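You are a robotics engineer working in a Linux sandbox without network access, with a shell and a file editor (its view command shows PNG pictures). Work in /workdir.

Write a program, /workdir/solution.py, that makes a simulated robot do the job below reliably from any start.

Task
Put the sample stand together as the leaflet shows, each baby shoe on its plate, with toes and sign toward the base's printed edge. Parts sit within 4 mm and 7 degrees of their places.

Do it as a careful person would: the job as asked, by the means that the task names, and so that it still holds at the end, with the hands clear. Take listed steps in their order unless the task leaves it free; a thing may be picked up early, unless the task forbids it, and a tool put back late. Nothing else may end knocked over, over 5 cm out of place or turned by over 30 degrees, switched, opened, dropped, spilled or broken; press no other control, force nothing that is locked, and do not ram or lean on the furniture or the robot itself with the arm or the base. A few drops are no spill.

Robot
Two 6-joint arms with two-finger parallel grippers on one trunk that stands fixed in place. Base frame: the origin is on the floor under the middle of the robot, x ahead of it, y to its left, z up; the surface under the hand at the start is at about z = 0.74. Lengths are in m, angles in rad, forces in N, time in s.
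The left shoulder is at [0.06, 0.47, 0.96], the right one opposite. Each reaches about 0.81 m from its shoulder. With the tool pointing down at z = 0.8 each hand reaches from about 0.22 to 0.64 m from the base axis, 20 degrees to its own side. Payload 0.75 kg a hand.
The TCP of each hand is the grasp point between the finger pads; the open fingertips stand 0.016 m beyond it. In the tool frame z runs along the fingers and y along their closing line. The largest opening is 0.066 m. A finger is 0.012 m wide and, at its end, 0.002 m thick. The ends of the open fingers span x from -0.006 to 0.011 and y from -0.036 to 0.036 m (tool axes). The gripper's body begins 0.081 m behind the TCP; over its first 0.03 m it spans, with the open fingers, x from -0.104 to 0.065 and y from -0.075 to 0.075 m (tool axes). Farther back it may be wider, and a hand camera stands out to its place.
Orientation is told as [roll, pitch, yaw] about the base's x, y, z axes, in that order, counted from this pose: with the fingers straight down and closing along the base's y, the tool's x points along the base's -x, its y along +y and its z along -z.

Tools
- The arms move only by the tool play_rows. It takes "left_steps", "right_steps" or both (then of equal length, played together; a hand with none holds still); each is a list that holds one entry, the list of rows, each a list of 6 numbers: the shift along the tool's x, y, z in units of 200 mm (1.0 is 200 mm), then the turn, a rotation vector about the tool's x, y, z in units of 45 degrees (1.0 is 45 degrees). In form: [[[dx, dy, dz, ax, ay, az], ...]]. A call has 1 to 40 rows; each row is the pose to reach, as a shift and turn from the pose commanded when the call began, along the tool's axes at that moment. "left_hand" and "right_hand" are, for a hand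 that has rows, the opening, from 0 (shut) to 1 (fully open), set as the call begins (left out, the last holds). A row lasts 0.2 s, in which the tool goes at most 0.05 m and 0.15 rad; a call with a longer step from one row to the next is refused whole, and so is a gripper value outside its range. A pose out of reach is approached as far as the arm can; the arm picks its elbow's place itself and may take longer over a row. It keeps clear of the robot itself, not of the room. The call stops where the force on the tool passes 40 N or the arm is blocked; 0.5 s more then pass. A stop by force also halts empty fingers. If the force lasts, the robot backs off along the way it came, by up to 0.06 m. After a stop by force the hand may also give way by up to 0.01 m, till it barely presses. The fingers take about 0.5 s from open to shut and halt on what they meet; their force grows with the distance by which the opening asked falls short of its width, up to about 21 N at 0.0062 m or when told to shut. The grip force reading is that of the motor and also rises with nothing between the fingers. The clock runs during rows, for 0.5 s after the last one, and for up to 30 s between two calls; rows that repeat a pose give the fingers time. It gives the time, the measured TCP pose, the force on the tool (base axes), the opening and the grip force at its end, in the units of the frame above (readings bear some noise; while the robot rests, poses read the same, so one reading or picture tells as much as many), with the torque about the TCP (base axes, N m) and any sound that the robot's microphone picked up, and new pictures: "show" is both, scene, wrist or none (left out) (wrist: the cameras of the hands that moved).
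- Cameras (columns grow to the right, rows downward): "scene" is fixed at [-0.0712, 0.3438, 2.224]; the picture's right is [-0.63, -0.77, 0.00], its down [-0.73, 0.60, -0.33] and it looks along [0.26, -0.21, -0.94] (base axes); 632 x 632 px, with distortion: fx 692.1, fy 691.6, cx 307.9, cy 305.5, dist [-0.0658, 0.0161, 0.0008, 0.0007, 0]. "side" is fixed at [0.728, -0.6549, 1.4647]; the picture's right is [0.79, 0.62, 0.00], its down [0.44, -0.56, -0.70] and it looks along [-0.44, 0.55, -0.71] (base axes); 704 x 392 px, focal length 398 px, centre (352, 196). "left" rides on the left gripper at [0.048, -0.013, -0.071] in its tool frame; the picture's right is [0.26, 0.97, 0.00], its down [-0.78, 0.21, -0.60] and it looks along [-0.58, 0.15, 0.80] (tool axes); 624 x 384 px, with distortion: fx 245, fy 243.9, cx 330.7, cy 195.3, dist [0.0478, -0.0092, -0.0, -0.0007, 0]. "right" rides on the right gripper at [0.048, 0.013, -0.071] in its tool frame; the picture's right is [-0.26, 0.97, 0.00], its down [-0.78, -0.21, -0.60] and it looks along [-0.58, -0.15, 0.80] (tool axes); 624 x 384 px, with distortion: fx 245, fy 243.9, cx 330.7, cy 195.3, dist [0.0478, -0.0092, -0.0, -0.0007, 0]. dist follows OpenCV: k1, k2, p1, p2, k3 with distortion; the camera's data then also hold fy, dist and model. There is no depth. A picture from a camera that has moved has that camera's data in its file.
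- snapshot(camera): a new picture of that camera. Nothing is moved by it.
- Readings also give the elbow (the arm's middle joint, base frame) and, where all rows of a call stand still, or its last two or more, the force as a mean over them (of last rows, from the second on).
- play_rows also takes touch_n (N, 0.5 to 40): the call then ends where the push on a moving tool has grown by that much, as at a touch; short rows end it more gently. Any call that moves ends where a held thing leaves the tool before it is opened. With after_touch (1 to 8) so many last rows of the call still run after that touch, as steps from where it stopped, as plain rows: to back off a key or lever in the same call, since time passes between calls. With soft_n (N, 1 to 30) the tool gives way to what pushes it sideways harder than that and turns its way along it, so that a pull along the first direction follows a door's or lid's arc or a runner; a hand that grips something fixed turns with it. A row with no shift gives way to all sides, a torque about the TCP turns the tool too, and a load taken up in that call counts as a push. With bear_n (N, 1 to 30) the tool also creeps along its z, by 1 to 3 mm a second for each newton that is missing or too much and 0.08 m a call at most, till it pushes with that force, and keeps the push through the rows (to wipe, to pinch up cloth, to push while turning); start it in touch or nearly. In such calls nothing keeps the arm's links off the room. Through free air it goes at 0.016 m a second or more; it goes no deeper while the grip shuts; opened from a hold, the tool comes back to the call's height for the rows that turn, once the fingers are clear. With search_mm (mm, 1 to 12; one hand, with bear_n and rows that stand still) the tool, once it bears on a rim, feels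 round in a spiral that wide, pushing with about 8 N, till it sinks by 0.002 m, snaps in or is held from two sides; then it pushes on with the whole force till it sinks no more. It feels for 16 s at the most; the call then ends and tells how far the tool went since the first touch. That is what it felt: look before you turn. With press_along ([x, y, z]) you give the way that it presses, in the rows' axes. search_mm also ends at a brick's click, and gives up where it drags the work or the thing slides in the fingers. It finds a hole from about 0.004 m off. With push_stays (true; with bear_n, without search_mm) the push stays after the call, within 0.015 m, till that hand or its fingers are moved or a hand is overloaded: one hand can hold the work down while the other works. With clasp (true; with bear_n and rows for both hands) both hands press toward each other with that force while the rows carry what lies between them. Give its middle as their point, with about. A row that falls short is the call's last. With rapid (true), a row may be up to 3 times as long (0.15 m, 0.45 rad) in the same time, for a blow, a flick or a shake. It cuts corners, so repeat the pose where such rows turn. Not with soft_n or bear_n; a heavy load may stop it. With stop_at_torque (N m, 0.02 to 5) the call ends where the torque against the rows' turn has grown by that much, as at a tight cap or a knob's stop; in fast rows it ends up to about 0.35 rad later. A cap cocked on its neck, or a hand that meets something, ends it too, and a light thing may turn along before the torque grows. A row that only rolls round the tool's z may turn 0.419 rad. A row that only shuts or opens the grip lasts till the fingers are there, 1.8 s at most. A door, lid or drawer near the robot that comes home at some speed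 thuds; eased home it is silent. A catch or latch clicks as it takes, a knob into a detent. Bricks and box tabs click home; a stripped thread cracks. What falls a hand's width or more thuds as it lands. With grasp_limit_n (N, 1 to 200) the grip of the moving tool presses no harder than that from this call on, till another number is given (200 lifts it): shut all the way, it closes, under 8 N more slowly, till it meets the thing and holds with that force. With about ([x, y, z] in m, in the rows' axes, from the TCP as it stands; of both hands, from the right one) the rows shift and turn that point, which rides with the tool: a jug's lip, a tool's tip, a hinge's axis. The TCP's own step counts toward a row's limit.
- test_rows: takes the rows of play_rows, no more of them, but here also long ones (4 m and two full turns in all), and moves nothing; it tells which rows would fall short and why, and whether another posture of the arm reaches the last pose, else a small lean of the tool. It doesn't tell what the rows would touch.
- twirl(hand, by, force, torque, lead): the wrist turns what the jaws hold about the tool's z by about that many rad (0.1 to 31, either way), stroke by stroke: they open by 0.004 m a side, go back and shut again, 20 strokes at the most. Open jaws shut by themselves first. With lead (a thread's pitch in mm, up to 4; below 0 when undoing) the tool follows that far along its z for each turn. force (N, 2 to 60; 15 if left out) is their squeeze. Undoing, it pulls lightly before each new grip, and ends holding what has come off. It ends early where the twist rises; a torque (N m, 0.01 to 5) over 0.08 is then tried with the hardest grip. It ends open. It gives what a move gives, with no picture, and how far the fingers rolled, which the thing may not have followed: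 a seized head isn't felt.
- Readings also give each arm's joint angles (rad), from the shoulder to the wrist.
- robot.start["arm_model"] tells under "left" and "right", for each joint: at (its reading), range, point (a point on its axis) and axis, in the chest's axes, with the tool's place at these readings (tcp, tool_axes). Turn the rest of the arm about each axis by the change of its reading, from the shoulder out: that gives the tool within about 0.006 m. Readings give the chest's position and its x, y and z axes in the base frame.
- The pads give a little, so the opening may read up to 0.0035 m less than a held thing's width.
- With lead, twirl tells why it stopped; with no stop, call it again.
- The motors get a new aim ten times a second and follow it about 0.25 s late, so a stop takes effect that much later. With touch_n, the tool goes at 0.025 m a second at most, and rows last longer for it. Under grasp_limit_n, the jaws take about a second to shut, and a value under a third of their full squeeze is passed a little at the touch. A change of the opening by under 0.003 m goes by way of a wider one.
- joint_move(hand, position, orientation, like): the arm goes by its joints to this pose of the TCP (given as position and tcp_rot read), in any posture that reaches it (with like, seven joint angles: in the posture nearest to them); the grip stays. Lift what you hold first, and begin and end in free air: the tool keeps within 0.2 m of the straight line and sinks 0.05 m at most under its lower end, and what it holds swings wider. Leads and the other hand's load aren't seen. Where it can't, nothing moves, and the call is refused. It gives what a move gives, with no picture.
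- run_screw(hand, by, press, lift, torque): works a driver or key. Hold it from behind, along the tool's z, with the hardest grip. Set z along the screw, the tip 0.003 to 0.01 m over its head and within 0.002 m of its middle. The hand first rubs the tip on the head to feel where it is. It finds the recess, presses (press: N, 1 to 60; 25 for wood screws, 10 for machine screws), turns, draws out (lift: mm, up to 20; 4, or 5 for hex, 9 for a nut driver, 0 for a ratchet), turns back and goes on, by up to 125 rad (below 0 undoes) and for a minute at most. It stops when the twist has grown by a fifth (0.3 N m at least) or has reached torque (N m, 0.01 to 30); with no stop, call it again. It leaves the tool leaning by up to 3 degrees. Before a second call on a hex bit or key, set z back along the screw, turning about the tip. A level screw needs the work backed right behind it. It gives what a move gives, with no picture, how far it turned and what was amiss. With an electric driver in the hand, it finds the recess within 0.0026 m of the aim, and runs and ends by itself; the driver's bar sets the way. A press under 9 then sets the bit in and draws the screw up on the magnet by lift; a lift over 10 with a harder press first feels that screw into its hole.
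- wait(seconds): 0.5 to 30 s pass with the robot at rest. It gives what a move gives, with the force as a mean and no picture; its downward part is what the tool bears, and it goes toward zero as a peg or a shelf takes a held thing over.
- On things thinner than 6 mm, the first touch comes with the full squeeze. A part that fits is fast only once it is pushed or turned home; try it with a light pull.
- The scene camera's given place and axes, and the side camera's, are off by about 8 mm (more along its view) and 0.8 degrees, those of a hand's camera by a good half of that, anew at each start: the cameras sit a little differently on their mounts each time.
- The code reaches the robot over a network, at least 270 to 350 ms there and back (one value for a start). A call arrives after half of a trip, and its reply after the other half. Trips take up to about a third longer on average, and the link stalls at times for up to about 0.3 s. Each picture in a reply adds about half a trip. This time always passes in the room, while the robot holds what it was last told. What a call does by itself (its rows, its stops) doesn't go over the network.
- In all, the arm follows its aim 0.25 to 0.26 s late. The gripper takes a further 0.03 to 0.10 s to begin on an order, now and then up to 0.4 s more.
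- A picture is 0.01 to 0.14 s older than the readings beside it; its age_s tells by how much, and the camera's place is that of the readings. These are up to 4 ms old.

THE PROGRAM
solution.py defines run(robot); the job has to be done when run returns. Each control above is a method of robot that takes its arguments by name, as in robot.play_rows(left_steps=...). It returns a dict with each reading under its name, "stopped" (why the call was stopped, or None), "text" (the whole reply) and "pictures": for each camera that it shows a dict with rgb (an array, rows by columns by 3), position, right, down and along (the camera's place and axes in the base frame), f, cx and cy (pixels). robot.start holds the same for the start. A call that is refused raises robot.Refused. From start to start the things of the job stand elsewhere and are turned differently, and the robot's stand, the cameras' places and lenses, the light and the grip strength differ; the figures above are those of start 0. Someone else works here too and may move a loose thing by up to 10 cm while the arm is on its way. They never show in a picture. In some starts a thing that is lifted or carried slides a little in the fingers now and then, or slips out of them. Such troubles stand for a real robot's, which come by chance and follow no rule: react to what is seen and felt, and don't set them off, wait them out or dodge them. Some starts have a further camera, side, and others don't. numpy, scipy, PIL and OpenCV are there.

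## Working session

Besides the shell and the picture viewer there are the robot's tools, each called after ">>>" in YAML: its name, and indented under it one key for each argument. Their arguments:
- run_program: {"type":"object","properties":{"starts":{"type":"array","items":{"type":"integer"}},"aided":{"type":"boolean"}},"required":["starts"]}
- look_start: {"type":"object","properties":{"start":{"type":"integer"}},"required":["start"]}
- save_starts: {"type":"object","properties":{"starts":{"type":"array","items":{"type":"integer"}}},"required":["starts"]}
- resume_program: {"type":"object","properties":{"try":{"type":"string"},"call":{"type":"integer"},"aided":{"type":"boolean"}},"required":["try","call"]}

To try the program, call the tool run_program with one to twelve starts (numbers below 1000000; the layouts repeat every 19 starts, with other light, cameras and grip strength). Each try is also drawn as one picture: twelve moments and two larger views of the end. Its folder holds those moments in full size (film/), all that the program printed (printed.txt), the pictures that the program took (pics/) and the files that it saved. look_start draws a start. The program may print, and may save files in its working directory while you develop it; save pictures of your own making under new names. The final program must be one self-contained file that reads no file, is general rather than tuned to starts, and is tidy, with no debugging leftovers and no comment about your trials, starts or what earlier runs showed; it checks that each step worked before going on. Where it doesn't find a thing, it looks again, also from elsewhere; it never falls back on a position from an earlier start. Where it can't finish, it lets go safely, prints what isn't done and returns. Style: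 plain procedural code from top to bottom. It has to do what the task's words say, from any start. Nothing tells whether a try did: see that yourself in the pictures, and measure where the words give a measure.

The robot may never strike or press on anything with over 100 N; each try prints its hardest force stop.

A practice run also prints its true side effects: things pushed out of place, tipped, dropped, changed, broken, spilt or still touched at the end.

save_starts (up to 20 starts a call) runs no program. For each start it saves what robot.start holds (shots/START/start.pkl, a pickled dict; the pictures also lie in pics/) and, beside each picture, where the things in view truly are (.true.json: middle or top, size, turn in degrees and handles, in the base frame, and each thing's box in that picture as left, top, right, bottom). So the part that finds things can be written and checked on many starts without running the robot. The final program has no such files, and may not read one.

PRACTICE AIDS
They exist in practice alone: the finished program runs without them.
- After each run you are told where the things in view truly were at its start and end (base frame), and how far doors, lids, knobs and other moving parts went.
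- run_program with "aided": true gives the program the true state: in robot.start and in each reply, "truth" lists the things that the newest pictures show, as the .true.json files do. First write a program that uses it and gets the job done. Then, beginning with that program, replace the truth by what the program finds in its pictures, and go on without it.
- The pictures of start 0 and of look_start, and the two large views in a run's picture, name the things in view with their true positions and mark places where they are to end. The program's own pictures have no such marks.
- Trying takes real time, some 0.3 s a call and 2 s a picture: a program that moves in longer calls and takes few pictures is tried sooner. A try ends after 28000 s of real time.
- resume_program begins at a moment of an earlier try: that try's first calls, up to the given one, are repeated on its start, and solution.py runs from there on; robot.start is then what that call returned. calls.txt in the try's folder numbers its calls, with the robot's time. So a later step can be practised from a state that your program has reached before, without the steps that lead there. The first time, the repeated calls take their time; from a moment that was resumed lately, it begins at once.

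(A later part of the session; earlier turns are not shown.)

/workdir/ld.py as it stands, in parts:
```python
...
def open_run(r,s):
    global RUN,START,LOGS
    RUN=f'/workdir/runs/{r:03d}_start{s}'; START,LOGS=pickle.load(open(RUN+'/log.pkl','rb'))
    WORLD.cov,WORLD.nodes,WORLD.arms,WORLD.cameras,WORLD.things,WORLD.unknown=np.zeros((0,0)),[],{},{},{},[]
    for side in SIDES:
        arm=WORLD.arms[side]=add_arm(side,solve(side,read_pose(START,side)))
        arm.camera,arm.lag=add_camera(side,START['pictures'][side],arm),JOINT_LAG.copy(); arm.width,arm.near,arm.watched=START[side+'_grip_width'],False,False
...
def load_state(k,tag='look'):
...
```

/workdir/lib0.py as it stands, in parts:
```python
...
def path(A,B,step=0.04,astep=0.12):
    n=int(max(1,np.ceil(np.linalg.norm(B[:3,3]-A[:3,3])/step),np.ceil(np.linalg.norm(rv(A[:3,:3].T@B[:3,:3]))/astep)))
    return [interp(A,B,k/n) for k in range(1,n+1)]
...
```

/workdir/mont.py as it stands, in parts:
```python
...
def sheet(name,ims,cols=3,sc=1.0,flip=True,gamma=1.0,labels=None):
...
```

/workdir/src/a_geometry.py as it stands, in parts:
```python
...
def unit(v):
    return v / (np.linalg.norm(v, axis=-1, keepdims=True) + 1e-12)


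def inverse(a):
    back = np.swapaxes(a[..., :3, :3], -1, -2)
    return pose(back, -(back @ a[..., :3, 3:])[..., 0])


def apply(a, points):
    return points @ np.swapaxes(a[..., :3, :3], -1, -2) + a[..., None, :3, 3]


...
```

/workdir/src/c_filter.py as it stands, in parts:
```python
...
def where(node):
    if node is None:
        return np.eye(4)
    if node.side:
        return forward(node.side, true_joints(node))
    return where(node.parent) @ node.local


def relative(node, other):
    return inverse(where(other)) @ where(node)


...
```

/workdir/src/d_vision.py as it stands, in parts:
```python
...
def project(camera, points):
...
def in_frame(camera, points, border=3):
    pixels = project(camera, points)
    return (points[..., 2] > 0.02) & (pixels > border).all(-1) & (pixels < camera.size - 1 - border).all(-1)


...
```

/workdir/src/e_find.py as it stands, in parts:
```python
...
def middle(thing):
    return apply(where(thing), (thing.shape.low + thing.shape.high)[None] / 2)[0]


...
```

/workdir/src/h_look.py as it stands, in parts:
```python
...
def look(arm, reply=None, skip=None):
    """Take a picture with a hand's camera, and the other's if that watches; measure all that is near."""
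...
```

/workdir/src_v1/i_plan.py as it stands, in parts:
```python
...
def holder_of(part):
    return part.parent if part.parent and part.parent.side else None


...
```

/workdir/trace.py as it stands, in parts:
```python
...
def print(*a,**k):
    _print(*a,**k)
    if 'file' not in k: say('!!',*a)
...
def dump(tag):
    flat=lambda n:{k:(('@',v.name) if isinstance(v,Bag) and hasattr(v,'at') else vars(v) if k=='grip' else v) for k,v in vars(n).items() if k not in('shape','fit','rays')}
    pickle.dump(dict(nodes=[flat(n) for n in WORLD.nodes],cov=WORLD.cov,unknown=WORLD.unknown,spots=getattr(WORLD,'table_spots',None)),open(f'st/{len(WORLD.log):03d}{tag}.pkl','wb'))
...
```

```bash
cd /workdir; python3 sm.py 19 | cut -c1-170 | grep -v "the left hand was stopped"
```

```text
===== 2 real 2295 cpu 126 MB 289
#30  found  long post 0.67 6/-11; short post 0.58 1/-7; sign post 0.59 1/-39
 #128 conf MOVED[ 0.2 0.2 73.6 0.7 2.1 -0.3] w36.0 | sign p T65/6 (-0,0,-0)y34t0
 #129 conf MOVED[ -0.6 0.1 145.6 -1.7 1.6 -0.7] w36.0 | sign p T72/3 (3,0,-1)y-1t0
 #138 hold MOVED[ 0. -1.5 0.6 3.4 0.3 -10.1] w15.1 | sign p T63/5 (2,-1,-11)y0t0 | base - (-1,0,-0)y-0t0
 #144 hold MOVED[-0.1 1.1 0.1 -1.4 -0.1 11.5] w15.1 | sign p T54/6,T40/2 (1,-1,0)y1t9 | base T86/1,T73/0 (-1,0,-0)y-0t0
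 #263 hold MOVED[ 6.9 1. 1.4 -1.2 9.8 -2.2] w44.0 | blue s T36/6 (4,-1,-2)y2t0 | high p - (-2,1,-1)y-0t0
 #269 hold MOVED[-0.8 0.3 -0.1 -0.5 -7.2 4.9] w44.0 | blue s T40/3,T40/0 (1,-1,2)y2t6 | high p T61/5,T61/3 (-2,1,0)y-1t0
 #271 hold MOVED[-9. 0.4 -0.3 -0.3 -2.1 9. ] w44.0 | blue s T60/11,F15/1 (-2,0,11)y2t6 | high p T77/3,T54/4 (-2,1,0)y-1t0
 #287 hold MOVED[ 6. -0.2 0.2 -0. 1.2 3.2] w44.1 | blue s T64/2,F14/1 (-0,-0,12)y3t9 | high p F22/0,- (-4,4,0)y-1t9 [high plate F2
 #296 hold MOVED[ 5.6 -0.1 0.1 -0.1 -0.5 2.2] w44.1 | blue s T55/2,F14/2 (1,-1,12)y2t10 | high p F23/0,- (-4,3,0)y-1t10 [high plat
299 !! blue shoe: the blue shoe isn't in its place
 #302 conf MOVED[-0.3 0.3 -0.7 0.1 6.3 -4.5] w66.1 | blue s T45/6 (-0,0,5)y-2t0 | high p - (-1,0,1)y-1t0
 #312 hold MOVED[-2.7 0.1 0. 0. -1.7 8.5] w43.9 | blue s T36/4,F11/1 (1,-0,12)y-1t3 | high p T54/1,- (-1,0,1)y-1t0
 #323 hold MOVED[ 7. -0.1 -0. -0.1 2.5 3.2] w43.9 | blue s T47/2,F6/2 (0,0,13)y0t10 | high p F22/0,- (-9,4,1)y0t10 [high plate F22
325 !! blue shoe: the high plate isn't seen where it was
 #328 hold MOVED[ 7.4 -0.2 -0.2 0.3 -1.2 -7.9] w43.9 | blue s T59/9 (3,-1,4)y0t6 | high p - (-1,0,1)y-1t0
 #331 hold MOVED[-7. 0. 0. -0. 1.9 7.3] w43.9 | blue s T42/8,F8/1 (-2,1,11)y0t6 | high p T55/3,- (-1,0,1)y-1t0
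 #342 hold MOVED[ 4.7 -0. -0. -0. 1. 2.9] w43.9 | blue s T45/1,F7/0 (-1,-0,13)y0t8 | high p F26/1,- (-9,7,1)y0t8 [high plate F26/1
 #354 hold MOVED[ 7.6 -0.1 -0.2 0.3 -0.7 -7.5] w44.0 | blue s T58/9 (3,-0,4)y-0t7 | high p - (-0,0,1)y-1t0
 #357 hold MOVED[-6.6 0.1 0. -0.1 1.6 6.7] w43.9 | blue s T52/6,F4/0 (-1,1,12)y0t7 | high p T63/1,- (-0,0,1)y-1t0 [middle plate F2
 #371 hold MOVED[ 6.8 -0.1 -0.1 0.2 -1.3 -7.4] w43.8 | blue s T60/8 (4,-1,4)y-1t6 | high p - (-0,0,1)y-1t0
 #374 hold MOVED[-6.8 0.2 -0. -0. -2.9 6.3] w44.2 | blue s T46/5,F5/0 (3,-1,11)y-1t6 | high p T62/0,- (-0,0,1)y-1t0
378 !! blue shoe: the high plate isn't seen where it was
 #381 hold MOVED[ 7. 0.1 -0.1 0.1 0.8 -6.8] w44.2 | blue s T69/6 (5,-1,4)y-1t6 | high p - (-0,0,1)y-1t0
 #386 hold MOVED[-5. 0. -0. -0.1 0.5 11.1] w44.2 | blue s T41/9,F9/1 (-2,0,11)y-1t4 | high p T76/1,- (-0,0,1)y-1t0
 #398 hold MOVED[ 7.5 -0. -0.1 0.2 -1.6 -7.7] w44.2 | blue s T63/9 (4,-1,4)y-1t6 | high p - (-0,0,1)y1t0
 #405 hold MOVED[-5.8 0.2 -0. -0.1 -0.6 11. ] w43.9 | blue s T38/10,F9/0 (-2,1,11)y-0t2 | high p F26/2,- (-5,7,1)y1t2 [high plate 
 #415 hold MOVED[ 7.4 -0. -0. 0.1 -0.8 -7.1] w43.9 | blue s T67/8 (3,-1,3)y-0t6 | high p - (-0,0,1)y-1t0
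 #418 hold MOVED[-6.7 -0. 0. -0.1 2.8 6.9] w43.8 | blue s T55/7,F8/0 (-1,1,11)y-0t6 | high p T62/3,- (-0,0,1)y-1t0
 #432 hold MOVED[ 6.7 -0.1 -0. 0.1 -1.7 -7.7] w43.3 | blue s T62/8 (3,-1,4)y-1t5 | high p - (-0,0,1)y-0t0
 #435 hold MOVED[-7.3 -0.1 0. -0. 1.4 6.9] w43.3 | blue s T48/7,F6/0 (-2,1,12)y-1t5 | high p T52/0,- (-0,0,1)y-0t0
439 !! blue shoe: the high plate isn't seen where it was
 #442 hold MOVED[ 7.3 -0. -0.1 0.1 -0.8 -7.7] w43.9 | blue s T64/8 (4,-1,4)y-0t6 | high p - (-1,0,1)y-1t0
 #445 hold MOVED[-6.7 -0. -0. -0. 2.1 6.8] w43.7 | blue s T50/7,F11/0 (-2,1,11)y-0t5 | high p T63/2,- (-1,0,1)y-1t0
449 !! blue shoe: the high plate isn't seen where it was
 #452 hold MOVED[ 7.1 -0. -0.2 0.1 -1.1 -7.6] w43.7 | blue s T62/8 (4,-1,4)y-0t5 | high p - (-1,0,1)y-1t0
473 !! yellow shoe: the left hand has missed the yellow shoe
482    found True 0.54 (3,-3,1)y-0t0
 #504 hold MOVED[ 4.7 -0. 0. -0. 1.7 2.4] w44.2 | yellow T56/1,T56/0 (1,0,1)y-1t4 | low pl T33/0,- (-3,1,0)y-1t4
 #518 hold MOVED[-2.2 -0.3 -1. -0. 5.8 -2. ] w43.5 | pink s T53/3 (4,1,-2)y-1t1 | middle - (-0,1,0)y-1t0
#518 put right hand pink shoe [314.  -46.6 740. ]
 #538 hold MOVED[ 6. -0. -0.2 -0.4 2.9 -6. ] w44.7 | pink s T53/5,T26/1 (2,0,-7)y-1t1 | middle -,- (-0,1,0)y-1t0
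 #542 hold MOVED[-4.7 0. -0.1 0.1 -1.7 4.2] w44.7 | pink s T73/1,T53/4 (1,0,1)y-0t4 | middle -,- (-0,1,0)y-1t0
622 !! the stand is put together
  tries {}
  end:  yellow baby shoe [-1. -3.  0.] y0 t0; pink baby shoe [ 0. -4.  0.] y-1 t0; light blue baby shoe [ 1. -2.  1.] y1 t0;
===== 3 real 1679 cpu 101 MB 287
#36  found  rack MISSING 
306 !! yellow shoe: the yellow shoe isn't seen where it was
308    found True 0.45 (-1,1,0)y3t0
 #345 hold MOVED[ 4.1 0.9 -1.9 -0.7 9.3 1.9] w44.3 | pink s T46/5 (-7,-8,0)y-2t0 | middle - (-0,0,0)y-1t0
#345 put right hand pink shoe [418.7  20.7 740. ]
 #354 conf MOVED[ 0. 0.1 2.2 -0.4 -8.1 1.2] w65.9 | pink s T57/3 (-3,0,-2)y-1t0
#405 pass_over right hand sign [420.9  40.1 946.5] grip (-20,0,52)p40s
446 !! the stand is put together
  tries {'sign post': np.int64(2)}
  end:  yellow baby shoe [ 0. -4.  0.] y0 t0; pink baby shoe [-2. -2.  0.] y0 t0; light blue baby shoe [-0. -4.  1.] y0 t0;
===== 4 real 2274 cpu 150 MB 463
#29  found 
 #74 hold MOVED[-2. -0.2 0.4 0.7 -4.7 -6.7] w15.1 | medium T80/7 (1,-3,-6)y-0t1 | base T78/2 (6,-1,-0)y-0t0
 #77 hold MOVED[ 2.6 0.3 0.3 -0.3 4.4 6.8] w15.1 | medium T85/2,T60/4 (1,-0,1)y0t1 | base T83/0,T85/1 (6,-0,-0)y-0t0
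#107 put left hand long post [395.6 497.  740. ]
 #140 hold MOVED[ 0.3 3. 0.4 -4.8 0.5 0.6] w15.1 | long p T89/0,T60/2 (1,-0,1)y1t6 | base T65/0,T78/1 (6,-0,-0)y-0t0
191    found True 0.54 -
 #225 hold MOVED[-0.1 -2.7 0.1 4.6 -0.2 0.6] w15.0 | sign p T55/1,T65/0 (-0,0,1)y1t6 | base T65/0,T75/0 (6,-0,-0)y-1t0
290    found True 0.70 (1,-0,1)y-1t0
 #330 hold MOVED[-2.6 0.7 0.8 -0.3 5.9 -1.8] w51.1 | high p T82/16 (1,1,0)y-2t3 | base - (6,-0,-0)y-1t0
#389 put right hand pink shoe [400.6  45.  740. ]
#443 put right hand yellow shoe [419.7 -47.  740. ]
#503 pass_over right hand sign [332.5  43.2 932.3] grip (-40,0,52)p20s
639 !! the stand is put together
  tries {'long post': np.int64(3), 'sign post': np.int64(3)}
  end: 
===== 6 real 2465 cpu 137 MB 291
#30  found 
 #76 hold MOVED[ 0.1 0.9 0. -1.2 -0.2 -10.1] w15.2 | short -,T76/4 (1,1,-10)y-0t2 | base T63/0,T83/0 (2,-4,-0)y-0t0
 #171 conf MOVED[ 0.1 0.1 179.3 7.1 0.7 3.4] w35.9 | sign p T68/15 (5,8,3)y-2t0
 #172 conf MOVED[-0.2 0.3 2. 5.6 -0.4 -3.4] w35.9 | sign p T60/5 (6,2,-0)y0t0
 #297 hold MOVED[ 7.5 -0.3 0.5 -0.2 1.8 2.7] w50.0 | middle T62/4,T84/2 (-1,-1,1)y-1t7 | base T46/1,T86/1 (2,-4,-0)y-1t0
 #357 hold MOVED[-5.1 -0.1 -0.1 -0.2 -1.3 11.2] w44.0 | yellow T45/9,F5/0 (-1,-2,12)y-1t0 | low pl T75/5,- (-0,1,1)y-0t0
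370 !! yellow shoe: the low plate isn't seen where it was
 #373 hold MOVED[ 8.2 0.3 0. 0.1 1. -7.7] w44.1 | yellow T75/8 (-1,5,3)y-2t7 | low pl - (-0,1,1)y-0t0
#398 put right hand pink shoe [ 349.1 -232.3  740. ]
 #415 hold MOVED[-4. 0.9 -0.8 -0.6 -3. 9. ] w45.8 | pink s T51/7,F4/0 (-1,-2,10)y-1t0 | middle T65/2,- (-1,-1,1)y-0t0
447 !! pink shoe: the pink shoe isn't in its place
 #461 hold MOVED[ 3. 0.2 -0.1 -0.1 -1.7 11.9] w44.0 | pink s T58/5,F18/0 (-0,-2,12)y-0t3 | middle T72/2,T86/0 (-0,-1,1)y-0t0 [low 
493 !! pink shoe: the pink shoe isn't in its place
 #503 hold MOVED[ -4.7 -0.6 2.2 -0.8 0.4 -15.9] w43.4 | pink s T33/11 (1,-3,-9)y1t1 | middle - (-0,-1,0)y-2t0 [low plate F18/0]
 #507 hold MOVED[ 8.7 -0.6 -0.6 0.8 1.6 9.4] w43.4 | pink s T39/5,T54/3 (-0,-2,-0)y1t9 | middle T72/6,- (-0,-1,0)y-2t0 [low plate 
 #509 hold MOVED[-4.8 0.3 -0. -0.1 -1.8 10. ] w43.4 | pink s T60/8,F21/1 (-0,-3,10)y1t1 | middle T79/3,- (-0,-1,0)y-1t0
520 !! pink shoe: the middle plate isn't seen where it was
 #523 hold MOVED[-4.4 0.2 -0.1 0.4 2.9 -8.5] w43.4 | pink s T44/6 (1,-6,1)y2t6 | middle - (1,-1,0)y-0t0 [low plate F17/0]
 #527 hold MOVED[ 3.3 -0.1 0.2 -0.3 -1.8 6.9] w43.4 | pink s T88/3,T28/1 (2,-3,7)y2t7 | middle T69/1,T47/0 (1,-1,0)y-0t0
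555 !! pink shoe: the pink shoe isn't in its place
 #580 hold MOVED[-4.3 0.2 0.1 0.1 2.5 7.5] w44.2 | pink s T48/5,F8/3 (-0,-0,11)y-2t1 | middle T74/5,- (-0,1,1)y1t1
601 !! pink shoe: the pink shoe isn't in its place
 #615 hold MOVED[-5.6 -0.3 0.1 0. -3. 7.5] w44.1 | pink s T52/6,F8/3 (1,-0,12)y-2t1 | middle T71/1,- (1,-1,1)y-0t0
628 !! pink shoe: the middle plate isn't seen where it was
 #631 hold MOVED[ 5.6 -0.1 0.1 0.1 5.1 -6.2] w44.1 | pink s T32/5 (1,-2,5)y-1t5 | middle - (-0,-1,1)y-0t0 [yellow shoe F23/1]
 #634 hold MOVED[-5.8 -0. -0.1 -0.2 -6.6 7. ] w44.1 | pink s T42/6,F6/0 (1,2,12)y-2t5 | middle T65/20,- (-0,-1,1)y-0t0
647 !! pink shoe: the middle plate isn't seen where it was
 #650 hold MOVED[ 5.6 0. 0.2 0.2 5. -5.4] w44.1 | pink s T25/4 (1,-1,5)y-1t5 | middle - (1,-1,1)y1t0
 #653 hold MOVED[-1.5 -0. 0. 0.4 -5.8 -2.8] w44.1 | pink s T39/2,T33/1 (1,4,2)y-1t5 | middle T57/14,- (1,-1,1)y1t0
 #655 hold MOVED[-3.7 0.1 -0.1 -0.3 -1.6 10. ] w44.1 | pink s T60/6,F12/6 (1,4,12)y-2t2 | middle T48/3,- (1,-1,1)y1t0
666 !! pink shoe: the middle plate isn't seen where it was
 #669 hold MOVED[ 5.6 -0. 0.2 0.3 4. -7.2] w44.1 | pink s T29/6 (2,3,4)y-1t5 | middle - (-0,-0,1)y1t0
 #672 hold MOVED[-5.3 0.1 -0.2 -0.2 -0.4 5.5] w44.1 | pink s T56/4,F6/0 (2,1,10)y-1t5 | middle T71/0,- (-0,-0,1)y1t0
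704 !! pink shoe: the pink shoe isn't in its place
704 !! stopped: the pink shoe won't come to its place
704 !! not in place: pink shoe, blue shoe, sign
  tries {'short post': np.int64(3), 'medium post': np.int64(3), 'sign post': np.int64(2), 'low plate': np.int64(3), 'middle plate': np.int64(2)}
  end:  yellow baby shoe [-2. -2.  0.] y0 t0; pink baby shoe [-2. -8.  0.] y2 t0; light blue baby shoe [-240. -163. -125.] y101 t0; purple sign [  80. -349. -169.] y-107 
===== 8 real 3772 cpu 235 MB 672
#36  found  rack MISSING ; sign post 0.76 6/-14
 #97 hold MOVED[-0.4 3.1 0.1 -5.1 -0.6 0.2] w15.2 | long p T81/1,T83/3 (-1,0,0)y-0t6 | base T72/0,T90/0 (2,-2,-0)y-1t0
#136 put left hand short post [616.1 390.2 740. ]
 #142 conf MOVED[-0.1 -0.1 9.6 -1.8 1.3 0. ] w36.5 | short T72/4 (-1,1,1)y10t0
 #143 conf MOVED[ 0.3 0. -9. 1. -2. -0.1] w36.5 | short T85/9 (1,-1,1)y1t0 [sign post F33/1]
152    found True 0.68 (15,-2,0)y65t0
 #173 hold MOVED[ 0. -0.8 0. -0.3 -0.1 -8.9] w14.8 | short -,T69/3 (-1,1,-9)y-0t0 | base T55/1,T89/0 (2,-2,-0)y-1t0
 #178 conf MOVED[ 0. 0.1 114.5 5.4 -9.9 1.6] w35.9 | sign p T86/10 (4,-2,2)y-0t0
#301 put left hand high plate [464.4 424.7 740. ]
 #334 hold MOVED[-6.7 -0. -0. 0. -1.9 -0.6] w52.5 | high p T83/2,F25/3 (-0,-1,-1)y-1t15 | base T73/1,- (2,-2,-0)y-1t0
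362 !! high plate: the high plate doesn't go in
 #383 hold MOVED[-5.7 0.1 0.1 -0.1 -1.3 -0.2] w52.2 | high p T88/1,T46/7 (0,-1,-1)y-1t13 | base T81/0,T91/0 (2,-3,-0)y-1t0
 #420 hold MOVED[-3.3 -0.3 -0.4 0.3 -4.2 -6.1] w44.1 | blue s T41/2 (-5,-1,-5)y-0t0 | high p - (-1,-1,0)y-0t0
 #424 hold MOVED[ 7.8 0.5 -0.1 -0.1 -4. 4.4] w44.1 | blue s T32/6,F20/3 (2,11,-1)y-0t3 | high p T62/3,- (-1,-1,0)y0t0
 #426 hold MOVED[ 5.9 -0.1 0. 0.1 5.6 -5.8] w44.1 | blue s T40/4,F20/0 (1,9,-6)y-0t5 | high p T55/1,- (-1,-1,0)y0t0
#463 put right hand yellow shoe [409.5   6.1 740. ]
 #483 hold MOVED[-3.6 0.1 -0. -0.2 -2.2 8. ] w44.9 | yellow T44/5,T30/0 (0,-1,9)y0t0 | low pl T63/6,- (-0,-0,1)y-1t0
515 !! yellow shoe: the yellow shoe isn't in its place
 #561 hold MOVED[ 0.2 -0. -1.2 -0.6 7. -5.2] w44.4 | pink s T53/5 (3,1,-5)y-2t1 | middle - (-1,-0,1)y0t0
#561 put right hand pink shoe [409.5   6.1 740. ]
 #570 conf MOVED[-0.1 -0. 0.6 0.7 -6. 1.9] w65.6 | pink s T51/2 (-2,1,-1)y-1t0
 #583 hold MOVED[-5.5 0.1 0.1 0. -3.9 8.9] w44.4 | pink s T54/7,F13/2 (-0,0,12)y-0t2 | middle T68/4,- (-1,-0,1)y0t0
596 !! pink shoe: the middle plate isn't seen where it was
 #599 hold MOVED[ 2.5 0. 0. -0.1 2.1 -6.8] w44.4 | pink s T43/3 (-0,-1,5)y-1t4 | middle - (0,-1,0)y0t0
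 #602 hold MOVED[-2.9 0.4 -0.1 -0.2 -4.4 7. ] w44.4 | pink s T61/4,F9/1 (0,2,12)y-1t4 | middle T43/5,- (0,-1,0)y0t0
634 !! pink shoe: the pink shoe isn't in its place
 #647 hold MOVED[-5. 0.4 -0.1 -0.3 0.2 6.8] w43.8 | pink s T52/5,F16/2 (-0,0,10)y-1t1 | middle T64/1,- (-1,-0,1)y0t0
679 !! pink shoe: the pink shoe isn't in its place
 #693 hold MOVED[-3.2 0.4 -0.1 -0.4 0.5 7.4] w44.3 | pink s T55/4,F18/1 (1,-1,11)y-2t1 | middle T69/5,- (1,-0,0)y0t0
706 !! pink shoe: the middle plate isn't seen where it was
#707 put left hand pink shoe [410.5  26.2 740. ]
 #710 hold MOVED[ 3.3 -0. 0.1 0.3 1.8 -7.5] w44.3 | pink s T51/4 (0,1,2)y-1t4 | middle - (0,-1,0)y-1t0
 #725 hold MOVED[ 8.6 -0.1 -0.1 -0.1 9.4 -3.9] w44.2 | pink s T32/7 (0,-4,-3)y-1t2 | middle - (0,-1,0)y-1t0
 #728 hold MOVED[ 0.3 -0.6 -0.2 0.8 -6.2 -1.9] w44.2 | pink s T32/3,T31/8 (1,3,-5)y-1t2 | middle T65/8,- (0,-1,0)y-1t0
 #732 hold MOVED[-7. -0.1 0.7 0.2 -2.8 6.9] w44.2 | pink s T41/5,T43/3 (2,4,2)y0t11 | middle T66/4,- (0,-1,0)y-1t0
#748 pass_over right hand sign [377.2  59.3 932.2] grip (-20,0,52)p40s
 #804 hold MOVED[-4. -0. -0. -0.1 -2.3 11. ] w44.3 | yellow T53/7,F22/0 (0,1,11)y-2t1 | low pl T69/2,T49/0 (1,-1,0)y0t0 [sign post
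817 !! yellow shoe: the low plate isn't seen where it was
 #820 hold MOVED[ -4.3 -0.2 0.7 0. 1.1 -21.6] w44.3 | yellow T34/3 (-1,-5,-8)y-0t6 | low pl T38/1 (-0,0,0)y0t0 [sign post F28/0]
 #823 hold MOVED[ 9.3 0.4 0.6 -0.5 -0.5 8.9] w44.3 | yellow T40/6,T35/3 (0,1,-1)y0t6 | low pl T64/6,- (-0,0,0)y0t0 [sign post -,F2
 #825 hold MOVED[-3.6 0.2 -0.1 -0.3 -1.4 11.3] w44.3 | yellow T49/8,F10/0 (-1,0,11)y-0t2 | low pl T67/3,- (-0,0,0)y0t0 [sign post 
 #846 hold MOVED[ -5.6 -0.1 -0. -0.1 -5.2 -13.4] w44.3 | yellow T29/7 (1,2,-2)y-0t8 | low pl T42/0 (-0,0,0)y-1t0
 #849 hold MOVED[ 9.4 0.2 0.1 -0.3 4.4 14.8] w44.3 | yellow T64/9,F14/7 (1,2,11)y0t8 | low pl T66/26,- (-0,0,0)y-1t0
 #863 hold MOVED[ -6.9 -0.1 -0. 0.1 -7.3 -14.9] w44.3 | yellow T26/9 (-0,6,-4)y0t7 | low pl - (1,0,0)y-1t0 [sign post F28/0]
 #866 hold MOVED[12.6 -0.3 -0.1 -0. 10.4 7.2] w44.3 | yellow T37/8,T38/1 (-1,2,0)y0t7 | low pl T61/14,- (1,0,0)y-1t0 [sign post -,
 #868 hold MOVED[-3.3 0.2 -0.2 -0.3 -3.1 9. ] w44.3 | yellow T56/5,F15/4 (2,2,10)y-1t3 | low pl T58/6,- (1,0,0)y-1t0 [sign post -,
 #880 hold MOVED[ -9.5 -0.2 -0.2 0.4 -7.4 -17.3] w44.5 | yellow T28/12 (-0,4,-8)y0t8 | low pl - (-0,0,0)y-1t0
 #883 hold MOVED[-9.4 -0.3 0.1 0.1 1.2 -1.9] w44.5 | yellow F19/5,T27/7 (-2,-2,-11)y0t8 | low pl T70/2,- (-0,0,0)y-1t0
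 #885 hold MOVED[-6.8 -0.2 -0.2 0.2 -7.9 -2.6] w44.5 | yellow F15/2,T35/3 (0,-2,-11)y-0t26 | low pl T72/1,- (-0,0,0)y-1t0
 #894 hold MOVED[ 9.4 0.1 0.5 -0.3 6.9 4.2] w44.4 | yellow T39/5,T46/1 (1,2,-1)y-1t11 | low pl F20/0,- (-1,-4,-1)y-1t11 [low plate
 #896 hold MOVED[-3.4 0.1 -0. -0.3 -1.1 11. ] w44.4 | yellow T58/7,F20/1 (1,1,11)y-0t2 | low pl T77/1,- (-0,0,0)y-1t0
#904 put left hand yellow shoe [427.8  23.7 740. ]
 #906 hold MOVED[-4.4 0.1 -0.1 0.4 1.1 -9.7] w44.4 | yellow T28/5 (4,2,-1)y-1t6 | low pl - (-0,0,0)y-1t0
 #925 hold MOVED[-3.9 0.1 -0. -0.1 -2.4 8.7] w45.0 | yellow T51/6,F22/1 (1,-1,10)y-0t1 | low pl T68/1,- (-0,0,0)y-1t0 [middle plat
#937 pass_over left hand yellow shoe [398.5   4.5 945.1] grip (0,32,17
 #939 hold MOVED[ 1. -0.2 0.3 0.1 7.3 -12.2] w45.0 | yellow T39/9 (1,-7,-2)y1t17 | low pl - (-0,0,0)y2t0
 #953 hold MOVED[ 6. -0.6 -1.4 -0.6 -3.4 -1.5] w54.0 | yellow T29/4 (0,-5,-3)y0t17 | low pl - (-0,0,1)y2t0
#953 pass_over right hand yellow shoe [ 306.9   69.1 1000.2] grip (0,-
 #955 conf MOVED[-0. -0.4 -1.8 -2.3 -6.1 2.4] w65.6 | yellow T43/3 (1,1,-0)y-1t14 | low pl T41/3 (-0,0,1)y2t0 [base F24/0]
 #972 hold MOVED[-3. -0.7 0.4 0.6 -5.7 11.2] w43.6 | yellow T53/8,F9/0 (-1,6,9)y-1t2 | low pl T69/2,- (-0,0,1)y2t0
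985 !! yellow shoe: the low plate isn't seen where it was
 #989 hold MOVED[ 6.1 0.3 -0.1 -0.9 2.1 -7.3] w43.5 | yellow T34/6 (-1,8,1)y-2t7 | low pl - (1,0,1)y-1t0
 #993 hold MOVED[-6.1 -0. 0.3 0.4 -3.6 8.2] w43.5 | yellow T50/6,F10/0 (-1,10,9)y-1t7 | low pl T68/1,- (1,0,1)y-1t0
1006 !! yellow shoe: the low plate isn't seen where it was
 #1010 hold MOVED[ 6.2 0.2 -0.2 -0.8 3.5 -6.8] w43.5 | yellow T39/6 (-1,7,1)y-1t7 | low pl - (1,0,1)y-1t0
 #1056 hold MOVED[-5.4 -0.3 0.1 0.4 -2.6 6.5] w43.3 | yellow T49/5,F14/1 (-1,5,6)y-2t2 | low pl T69/1,- (0,0,1)y0t0
 #1060 hold MOVED[ 2.7 -0.8 0.2 0.7 -0. -4.6] w43.3 | yellow T69/0,T39/7 (-1,8,1)y-1t7 | low pl F21/1,- (0,-2,-0)y-1t5 [low plate 
1074 !! not in place: yellow shoe, blue shoe
  tries {'long post': np.int64(3), 'middle plate': np.int64(3), 'high plate': np.int64(7)}
  end:  yellow baby shoe [  5. -10.   0.] y0 t0; pink baby shoe [ 0. -3.  0.] y0 t0;
===== 11 real 2730 cpu 163 MB 467
#37  found  rack MISSING 
 #162 hold MOVED[ 0.2 -0.1 -0. 0.3 0.3 8.6] w14.9 | sign p T50/3,T74/1 (0,0,8)y0t0 | base T78/0,T88/0 (-6,-1,-0)y-0t0 [blue shoe F
 #165 hold MOVED[ 0.1 -11.2 0.3 12.2 0.1 -2.9] w14.9 | sign p T39/8,T61/1 (-1,-5,5)y1t8 | base T65/0,T81/0 (-6,-1,-0)y-0t0 [blue s
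 #167 hold MOVED[ -0. 11.4 -0. -13.3 -0.1 1.2] w14.9 | sign p F34/2,T83/8 (-0,1,4)y0t18 | base T72/1,T86/0 (-6,-1,-0)y-0t0 [blue s
 #191 hold MOVED[ 0.2 -0.1 -0. 0.3 0.3 7.6] w14.9 | sign p T47/2,T75/1 (0,1,8)y0t0 | base T75/1,T86/0 (-6,-1,-0)y-0t0 [blue shoe F
 #194 hold MOVED[ 0. -0. -0.1 -0.2 0.1 -8. ] w14.9 | sign p T54/3,T77/0 (-0,-0,-0)y0t8 | base T73/0,T78/0 (-6,-1,-0)y-0t0 [blue sh
 #210 hold MOVED[ 0.3 0. -0. 0.2 0.4 7.7] w14.9 | sign p T48/2,T72/2 (0,1,7)y-1t0 | base T72/0,T89/0 (-6,-1,-0)y-0t0 [blue shoe F0
210 !! sign post: the sign post doesn't go in
215    found True 0.60 (-3,-1,0)y3t0
 #220 hold MOVED[-0. 0.1 0.1 0.9 0.1 -7.2] w14.9 | sign p T64/2,T63/1 (0,1,1)y0t1 | base T81/1,T86/0 (-6,-1,-0)y-0t0
#312 put left hand high plate [398.3 647.9 740. ]
 #359 hold MOVED[8.5 0. 0.3 0. 6.6 0.7] w44.2 | blue s T40/4 (-1,1,-1)y0t0 | high p - (-2,0,-0)y-1t0
 #363 hold MOVED[-4.8 0.6 -0. -0.4 -4.5 -4.4] w44.2 | blue s T36/2,F22/6 (2,0,-5)y0t9 | high p T53/7,- (-1,0,-0)y-0t0
#388 put right hand yellow shoe [367.8  -7.4 740. ]
 #431 hold MOVED[ 2. 0.7 -0.9 -1. 11.6 -0.3] w44.7 | pink s T50/6 (5,-4,-0)y-1t0 | middle - (-0,1,0)y-0t0
#431 put right hand pink shoe [384.5 -23.9 740. ]
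 #449 hold MOVED[ 7.7 0.3 0.7 1.3 -2. 1.8] w46.5 | pink s T27/3 (-0,3,-6)y-3t1 | middle - (-0,1,0)y-0t0
 #452 hold MOVED[ -5.2 0.9 1. -1. -10.2 9.7] w46.5 | pink s T68/9,T31/3 (8,1,2)y-2t1 | middle T57/1,- (-0,1,0)y-0t0
480 !! pink shoe: the pink shoe isn't in its place
497 !! pink shoe: the middle plate isn't seen where it was
531 !! pink shoe: the pink shoe isn't in its place
573 !! pink shoe: the pink shoe isn't in its place
610 !! pink shoe: the pink shoe isn't in its place
 #625 hold MOVED[-7.8 -0.6 0.2 0.8 0.3 7. ] w44.1 | pink s T68/10,F20/5 (-3,1,10)y-1t2 | middle T48/2,- (-0,1,0)y-2t0
 #627 hold MOVED[ 7.7 0.5 -0.2 -0.6 0.1 -7.5] w44.1 | pink s T57/7,T45/0 (3,0,3)y-0t6 | middle T35/1,- (-0,1,0)y-2t0
654 !! pink shoe: the pink shoe isn't in its place
785 !! the stand is put together
  tries {'sign post': np.int64(5), 'sign': np.int64(4)}
  end:  shoe plate [-0.  2.  0.] y0 t0;
===== 12 real 2889 cpu 167 MB 288
#30  found  rack 0.39 47/1; sign post 0.75 3/19
136 !! medium post: the medium post doesn't go in
 #197 conf MOVED[ 0. 0. -7.7 -0.1 -0.3 -0.1] w36.0 | sign p T71/17 (-0,0,0)y3t0
 #208 hold MOVED[ 1.8 0.6 -0.1 -1.3 5.3 0.4] w15.0 | sign p T49/1,T50/7 (-0,0,1)y1t2 | base T81/1,T80/1 (-4,3,-0)y-0t0
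 #427 hold MOVED[-4.2 -0. 0.1 0. -3.4 9.7] w44.0 | blue s T43/7,F22/2 (2,1,11)y1t2 | high p T53/3,- (-0,-0,0)y0t0
457 !! blue shoe: the blue shoe isn't in its place
 #459 conf MOVED[ 0.1 -0.8 1.7 3.1 -3.3 -7.3] w66.0 | blue s T38/14 (2,7,4)y0t0 | high p T51/1 (1,-0,0)y-0t0
 #470 hold MOVED[-1.1 -0.2 0.4 -0.2 -0.7 8.3] w43.4 | blue s T41/3,F11/1 (1,5,11)y2t5 | high p T66/1,- (1,-0,1)y-0t0
483 !! blue shoe: the high plate isn't seen where it was
 #486 hold MOVED[ 5. -0. -0.2 -0. 3.1 -7.1] w43.4 | blue s T38/5 (2,3,4)y2t6 | high p - (1,-1,1)y-0t0
#522 put right hand yellow shoe [378.5   7.7 740. ]
 #542 hold MOVED[-5.5 0. 0. -0.4 -0.1 8.4] w44.1 | yellow T45/7,T26/0 (1,-3,9)y1t1 | low pl T66/2,- (-0,-1,-0)y-0t0
#583 put right hand pink shoe [392.    9.9 740. ]
 #606 hold MOVED[-3.7 0.4 -0.1 -0.2 1.9 9.7] w44.3 | pink s T47/7,F14/0 (-1,-3,11)y0t1 | middle T59/2,- (0,-1,1)y1t0
638 !! pink shoe: the pink shoe isn't in its place
 #653 hold MOVED[-3.7 -0.4 0.1 0.2 -2.6 7.5] w44.0 | pink s T40/4,F15/1 (1,2,12)y0t2 | middle T58/11,- (0,-1,1)y-2t0
666 !! pink shoe: the middle plate isn't seen where it was
#667 put left hand pink shoe [380.6 371.2 740. ]
 #669 hold MOVED[ 4.2 0.1 0.1 0.1 1.7 -6.4] w44.0 | pink s T39/4 (0,-0,5)y-1t6 | middle - (0,-1,1)y0t0
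 #686 hold MOVED[-5.5 -0.2 0.2 0.1 0. 9.2] w44.6 | pink s T42/8,F16/2 (-0,-2,11)y1t1 | middle T61/2,- (0,-1,1)y0t0
716 !! pink shoe: the pink shoe isn't in its place
 #734 hold MOVED[-6.4 0.3 -0.1 -0.2 1. 6.5] w44.3 | pink s T52/7,F16/4 (0,-1,10)y0t2 | middle T69/4,- (0,-1,1)y0t0
762 !! pink shoe: the pink shoe isn't in its place
 #776 hold MOVED[-4.6 0.1 0. -0. 1.1 8.4] w44.1 | pink s T54/6,F11/1 (0,-2,12)y-1t2 | middle T60/1,- (0,-1,1)y1t0
789 !! pink shoe: the middle plate isn't seen where it was
#790 put left hand pink shoe [403.4 -33.7 740. ]
 #793 hold MOVED[ 4.5 -0. -0.1 0.1 -0. -7.7] w44.1 | pink s T42/5 (-1,1,2)y-1t4 | middle - (0,-1,1)y-1t0
 #813 hold MOVED[-4.9 0.1 -0. -0.2 1.6 8.2] w44.0 | pink s T54/6,F12/1 (0,-2,11)y-0t0 | middle T60/4,- (0,-1,1)y-1t0
826 !! pink shoe: the middle plate isn't seen where it was
826 !! stopped: the pink shoe won't come to its place
#827 put left hand pink shoe [398.7 -34.3 740. ]
 #830 hold MOVED[ 4.5 -0.1 -0.1 0.3 0.5 -7.7] w44.2 | pink s T48/5 (-0,0,1)y-1t4 | middle - (0,-1,1)y0t0
835 !! not in place: pink shoe, sign
  tries {'short post': np.int64(3), 'medium post': np.int64(5), 'sign post': np.int64(2), 'low plate': np.int64(3), 'middle plate': np.int64(3), 'high plate': np.int64(4)
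  end:  yellow baby shoe [-2. -7.  0.] y-3 t0; pink baby shoe [ -65. -196.  -95.] y72 t0; light blue baby shoe [-3. -4.  1.] y-1 t0; purple sign [ 107. -315. -169.] y-79 
===== 13 real 2327 cpu 215 MB 301
#37  found  sign post 0.43 23/2
82    found True 0.81 (34,6,1)y77t0
166 !! sign post: the sign post isn't seen where it was
168    found True 0.76 (-4,1,0)y5t0
 #170 conf MOVED[ -0.2 0.2 180. 6.6 0.4 1.7] w35.9 | sign p T64/13 (3,-1,2)y1t0
#291 put left hand high plate [294.  363.8 740. ]
 #346 hold MOVED[-4.2 0.1 -0. -0.1 -1.6 9.6] w44.2 | yellow T48/6,T26/1 (2,-2,11)y2t2 | low pl T77/3,- (0,-1,0)y-0t0
376 !! yellow shoe: the yellow shoe isn't in its place
 #391 hold MOVED[-6. -0.2 0. 0. -0.8 7.2] w43.7 | yellow T46/6,F22/1 (2,-1,10)y2t0 | low pl T70/2,- (0,-1,1)y1t0
423 !! yellow shoe: the yellow shoe isn't in its place
 #437 hold MOVED[-5.5 0.3 -0.1 -0.4 1.7 6.9] w43.7 | yellow T49/6,T25/0 (3,-1,11)y3t1 | low pl T71/1,- (0,-1,1)y-0t0 [long post -,
474 !! blue shoe: the blue shoe isn't seen where it was
504    found True 0.41 (1,-0,0)y1t0
 #522 hold MOVED[-3.2 0. -0. 0. -0.8 9.8] w44.1 | blue s T44/6,F16/1 (2,1,10)y2t2 | high p T57/0,- (1,1,1)y1t0
552 !! blue shoe: the blue shoe isn't in its place
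557 !! blue shoe: the blue shoe isn't seen where it was
588    found False 0.33 -
588 !! stopped: the blue shoe can't be found
590 !! not in place: pink shoe, blue shoe, sign
  tries {'medium post': np.int64(2), 'long post': np.int64(2), 'middle plate': np.int64(3)}
  end:  yellow baby shoe [-1. -6.  0.] y-5 t0; pink baby shoe [ -92. -424.  -95.] y-13 t0; light blue baby shoe [ -14. -100. -104.] y9 t25; purple sign [   3. -307. -169.
```

```bash
cd /workdir; grep -n "" runs/019_start2/trace.txt | awk -F: '{ $1=""; print }' | sed -n '/#25[0-9] pick/,/#30[0-9]/p' | cut -c1-200; cat ov.py ld.py; python3 ov.py 019/2 269 269w 271 271w
```

```text
 #252 pick left hand blue shoe grip (0,-26,32)p0s0.0
   #254 conf w65.5 | blue s T57/1 (-2,1,1)y-1t0
   #255 conf w65.5 | blue s T58/0 (-2,1,1)y-1t0
   #256 look w65.5 | blue s T48/0 (-2,0,1)y-1t0 [pink shoe F24/0]
   #263 hold MOVED[ 6.9  1.   1.4 -1.2  9.8 -2.2] w44.0 | blue s T36/6 (4,-1,-2)y2t0 | high p - (-2,1,-1)y-0t0
 #263 set_in left hand blue shoe 0
   #264 hold w44.0 | blue s T41/2 (-5,2,-3)y2t7 | high p T62/1 (-2,1,-1)y-1t0
   #267 hold w44.0 | blue s F22/3,T46/2 (-6,2,-4)y2t7 | high p T74/9,T30/0 (-2,1,-0)y-1t0
   #269 hold MOVED[-0.8  0.3 -0.1 -0.5 -7.2  4.9] w44.0 | blue s T40/3,T40/0 (1,-1,2)y2t6 | high p T61/5,T61/3 (-2,1,0)y-1t0
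   #271 hold MOVED[-9.   0.4 -0.3 -0.3 -2.1  9. ] w44.0 | blue s T60/11,F15/1 (-2,0,11)y2t6 | high p T77/3,T54/4 (-2,1,0)y-1t0
     #277 at [-1.6  0.8  0.  -2.2 -6.6  8.7] miss [ -5.    3.5 -10.7]
   #278 hold MOVED[ 4.3 -0.2  0.1  0.   1.3  3.1] w44.1 | blue s T60/1,F16/3 (-1,0,11)y2t8 | high p F26/0,- (-3,3,0)y-1t8 [high plate F26/0,-]
   #280 hold w44.1 | blue s T61/0,F12/1 (-1,0,11)y1t6 | high p T35/2,T70/4 (-1,-1,-1)y-1t6
     #286 at [-2.   0.9  0.  -3.2 -8.   8.9] miss [ -5.8   4.8 -11. ]
   #287 hold MOVED[ 6.  -0.2  0.2 -0.   1.2  3.2] w44.1 | blue s T64/2,F14/1 (-0,-0,12)y3t9 | high p F22/0,- (-4,4,0)y-1t9 [high plate F22/0,-]
   #289 hold w44.1 | blue s T64/0,F13/2 (-1,-0,12)y2t6 | high p T34/1,T72/1 (-1,0,-1)y-1t6
     #295 at [-1.9  0.7 -0.  -1.9 -8.5  9.4] miss [ -6.7   3.9 -11.4]
   #296 hold MOVED[ 5.6 -0.1  0.1 -0.1 -0.5  2.2] w44.1 | blue s T55/2,F14/2 (1,-1,12)y2t10 | high p F23/0,- (-4,3,0)y-1t10 [high plate F23/0,-]
   #299 look w66.1 | blue s T25/9,T35/7 (8,-5,12)y-1t0 | high p T74/2,- (-1,0,1)y-1t0
 !! blue shoe  the blue shoe isn't in its place
 #299 recover blue shoe
 #299 pick left hand blue shoe grip (0,-26,32)p20s0.0
   #301 conf w66.1 | blue s T26/2 (6,-2,10)y-1t0 | high p - (-1,0,1)y-1t0
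import sys,cv2,numpy as np,glob
from mont import sheet
r,s=sys.argv[1].split('/'); run=f'/workdir/runs/{int(r):03d}_start{s}'; ns=sys.argv[2:]
ims=[cv2.imread(f'{run}/o{n.zfill(4 if n[-1]=="w" else 3)}.jpg')[...,::-1] for n in ns]
sheet('a',ims,cols=2 if len(ns)>1 else 1,sc=0.62 if len(ns)>1 else 1,flip=False,labels=ns)
import glob,os
os.environ['OMP_NUM_THREADS']=os.environ['OPENBLAS_NUM_THREADS']='1'
for f in sorted(glob.glob('/workdir/src/[a-z]_*.py')): exec(compile(open(f).read(),f,'exec'))
exec(open('/workdir/dev.py').read())
from mont import sheet
def open_run(r,s):
    global RUN,START,LOGS
    RUN=f'/workdir/runs/{r:03d}_start{s}'; START,LOGS=pickle.load(open(RUN+'/log.pkl','rb'))
    WORLD.cov,WORLD.nodes,WORLD.arms,WORLD.cameras,WORLD.things,WORLD.unknown=np.zeros((0,0)),[],{},{},{},[]
    for side in SIDES:
        arm=WORLD.arms[side]=add_arm(side,solve(side,read_pose(START,side)))
        arm.camera,arm.lag=add_camera(side,START['pictures'][side],arm),JOINT_LAG.copy(); arm.width,arm.near,arm.watched=START[side+'_grip_width'],False,False
def reply(k):
    r=dict(LOGS[k-1][2]); r['pictures']={c:{**p,'rgb':np.ascontiguousarray(cv2.imread(f'{RUN}/st/{k:03d}{c}.png')[...,::-1])} for c,p in r['pictures'].items()}; return r
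def load_state(k,tag='look'):
    d=pickle.load(open(f'{RUN}/st/{k:03d}{tag}.pkl','rb')); rays={n:c.rays for n,c in WORLD.cameras.items()}
    nodes=[Bag(**n) for n in d['nodes']]; by={n.name:n for n in nodes}
    for n in nodes:
        for a,v in list(vars(n).items()):
            if isinstance(v,tuple) and len(v)==2 and v[0]=='@': setattr(n,a,by[v[1]])
        if hasattr(n,'grip'): n.grip=Bag(**n.grip)
        if hasattr(n,'kind'): n.shape=SHAPES[n.kind]; n.fit=None
        if n.name in rays: n.rays=rays[n.name]
    WORLD.nodes,WORLD.cov,WORLD.unknown,WORLD.table_spots=nodes,d['cov'],d['unknown'],d['spots']
    WORLD.arms={n.side:n for n in nodes if n.side}; WORLD.things={n.name:n for n in nodes if hasattr(n,'kind')}; WORLD.cameras={n.name:n for n in nodes if n.name in rays}
def truth_at(k):
    T={}
    for n,a,r in LOGS[:k]:
        for name in {t['name'] for t in r.get('truth',[])}: T[name]=[t for t in r['truth'] if t['name']==name]
    return [t for v in T.values() for t in v]
```

View /workdir/v/a.png

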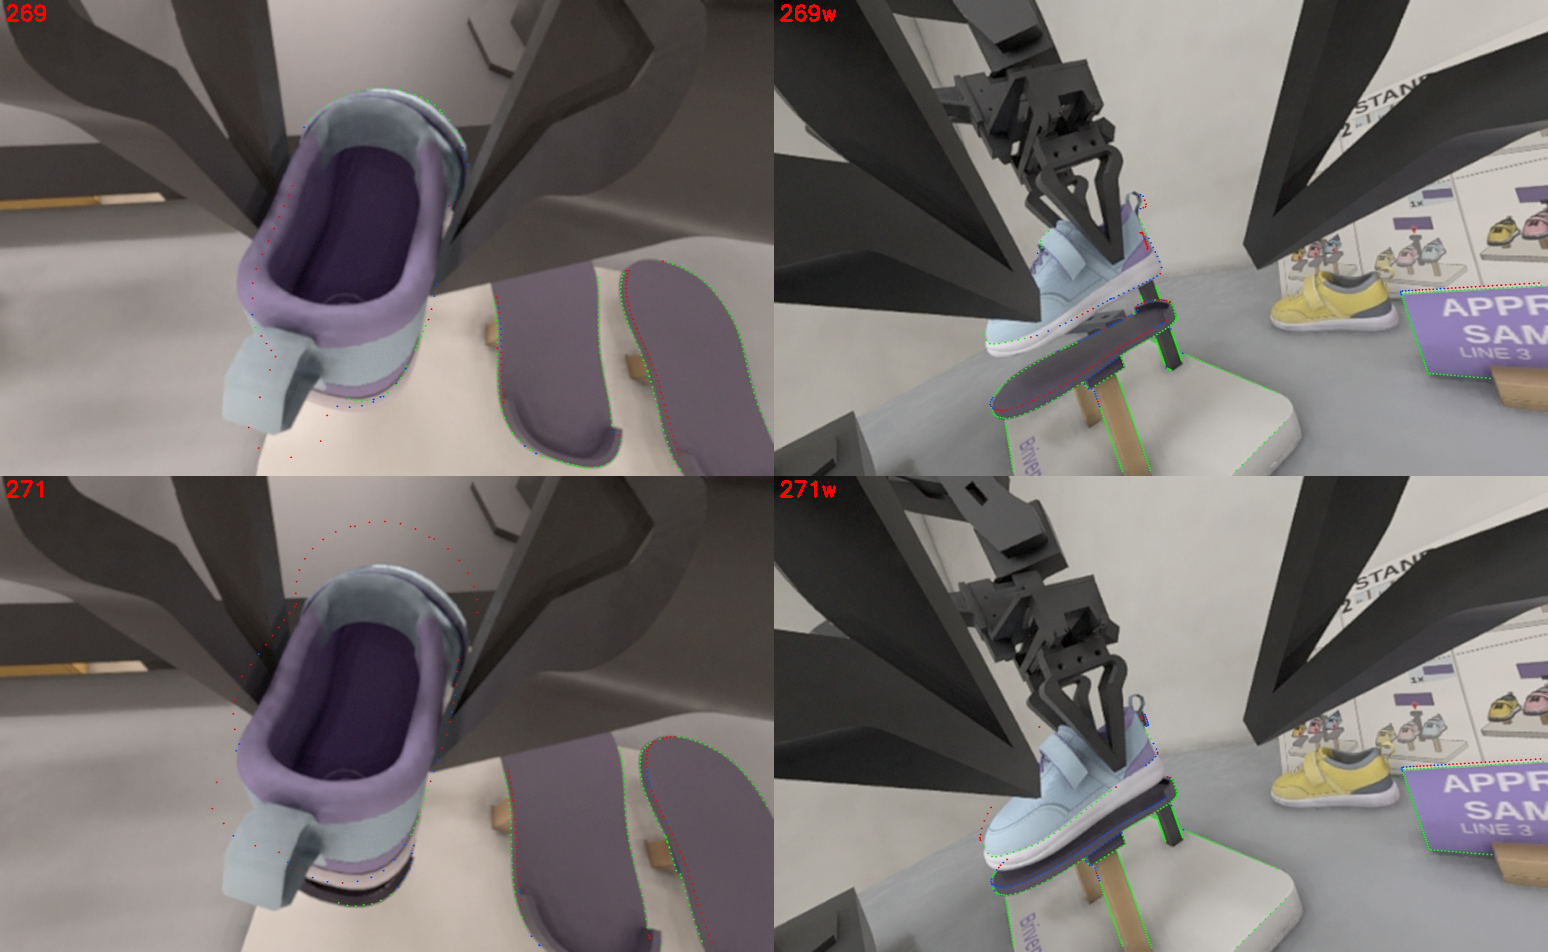

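```bash
cd /workdir; cat mont.py; cat > sh2.py <<'E'
exec(open('ld.py').read())
# gather all wrist views with shoes: nearest ones, from the side
import re
items=[]
for s in (2,3,4,6,8,11,12,13):
    open_run(19,s)
    for f in sorted(glob.glob(RUN+'/st/*look.pkl')):
        k=int(re.search(r'(\d+)look',f)[1])
        if k<200: continue
        load_state(k)
        for t in WORLD.things.values():
            if 'shoe' in t.kind and t.known and (holder_of(t) or t.parent):
                for a in WORLD.arms.values():
                    d=np.linalg.norm(middle(t)-where(a.camera)[:3,3])
                    if holder_of(t) is not a and d<.26 and in_frame(a.camera,apply(relative(t,a.camera),t.shape.corners)).all():
                        for kk in (k+1,k+2,k):
                            if os.path.exists(f'{RUN}/st/{kk:03d}{a.side}.png'):
                                px=project(a.camera,apply(relative(t,a.camera),t.shape.corners)); e=unit(inverse(relative(t,a.camera))[:3,3]-(0,0,.03))
                                items.append((t.kind,s,kk,a.side,d,px.min(0),px.max(0),e)); break
pickle.dump(items,open('shoeviews.pkl','wb')); print(len(items))
ims=[];lab=[]
for kind in SHOE_PLATES:
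    c=[i for i in items if i[0]==kind]; ch=[min(c,key=lambda i:i[4])]
    for _ in range(3): ch.append(max(c,key=lambda i:min(np.linalg.norm(i[7]-j[7]) for j in ch)-3*i[4]))
    for i in ch:
        im=cv2.imread(f'runs/019_start{i[1]}/st/{i[2]:03d}{i[3]}.png')[...,::-1]; m=(i[5]+i[6])/2; r=(i[6]-i[5]).max()*.6
        M=np.array([[1,0,r-m[0]],[0,1,r-m[1]]])*(380/(2*r)); ims.append((255*(cv2.warpAffine(im,M,(380,380),flags=cv2.INTER_CUBIC)[::-1,::-1]/255.)**.7).astype(np.uint8)); lab.append(f'{i[1]}/{i[2]}{i[3][0]}')
sheet('a',ims,cols=4,sc=1,flip=False,labels=lab)
E
python3 sh2.py
```

```text
import pickle, cv2, numpy as np, sys
def load(s): return pickle.load(open(f'/workdir/shots/{s}/start.pkl','rb'))
def save(n,im): cv2.imwrite('/workdir/v/'+n+'.png', np.ascontiguousarray(im[...,::-1]))
if __name__=='__main__':
    d=load(0)
    for c,p in d['pictures'].items():
        save('s0_'+c, cv2.resize(p['rgb'],None,fx=2.5,fy=2.5,interpolation=cv2.INTER_CUBIC))
    for k in range(0,19,6):
        ims=[load(s)['pictures']['scene']['rgb'] for s in range(k,min(k+6,19))]
        while len(ims)<6: ims.append(ims[0]*0)
        save(f'sc{k}', np.vstack([np.hstack(ims[:3]),np.hstack(ims[3:])]))
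def sheet(name,ims,cols=3,sc=1.0,flip=True,gamma=1.0,labels=None):
    o=[]
    for i,im in enumerate(ims):
        im=im[::-1,::-1] if flip else im
        im=cv2.resize(im,None,fx=sc,fy=sc,interpolation=cv2.INTER_CUBIC)
        if gamma!=1: im=(255*(im/255.)**gamma).astype(np.uint8)
        im=np.ascontiguousarray(im)
        cv2.putText(im,str(i if labels is None else labels[i]),(5,20),0,0.7,(255,0,0),2)
        o.append(im)
    H=max(i.shape[0] for i in o); W=max(i.shape[1] for i in o)
    o=[np.pad(i,((0,H-i.shape[0]),(0,W-i.shape[1]),(0,0))) for i in o]
    while len(o)%cols: o.append(o[0]*0)
    save(name,np.vstack([np.hstack(o[k:k+cols]) for k in range(0,len(o),cols)]))
504
```

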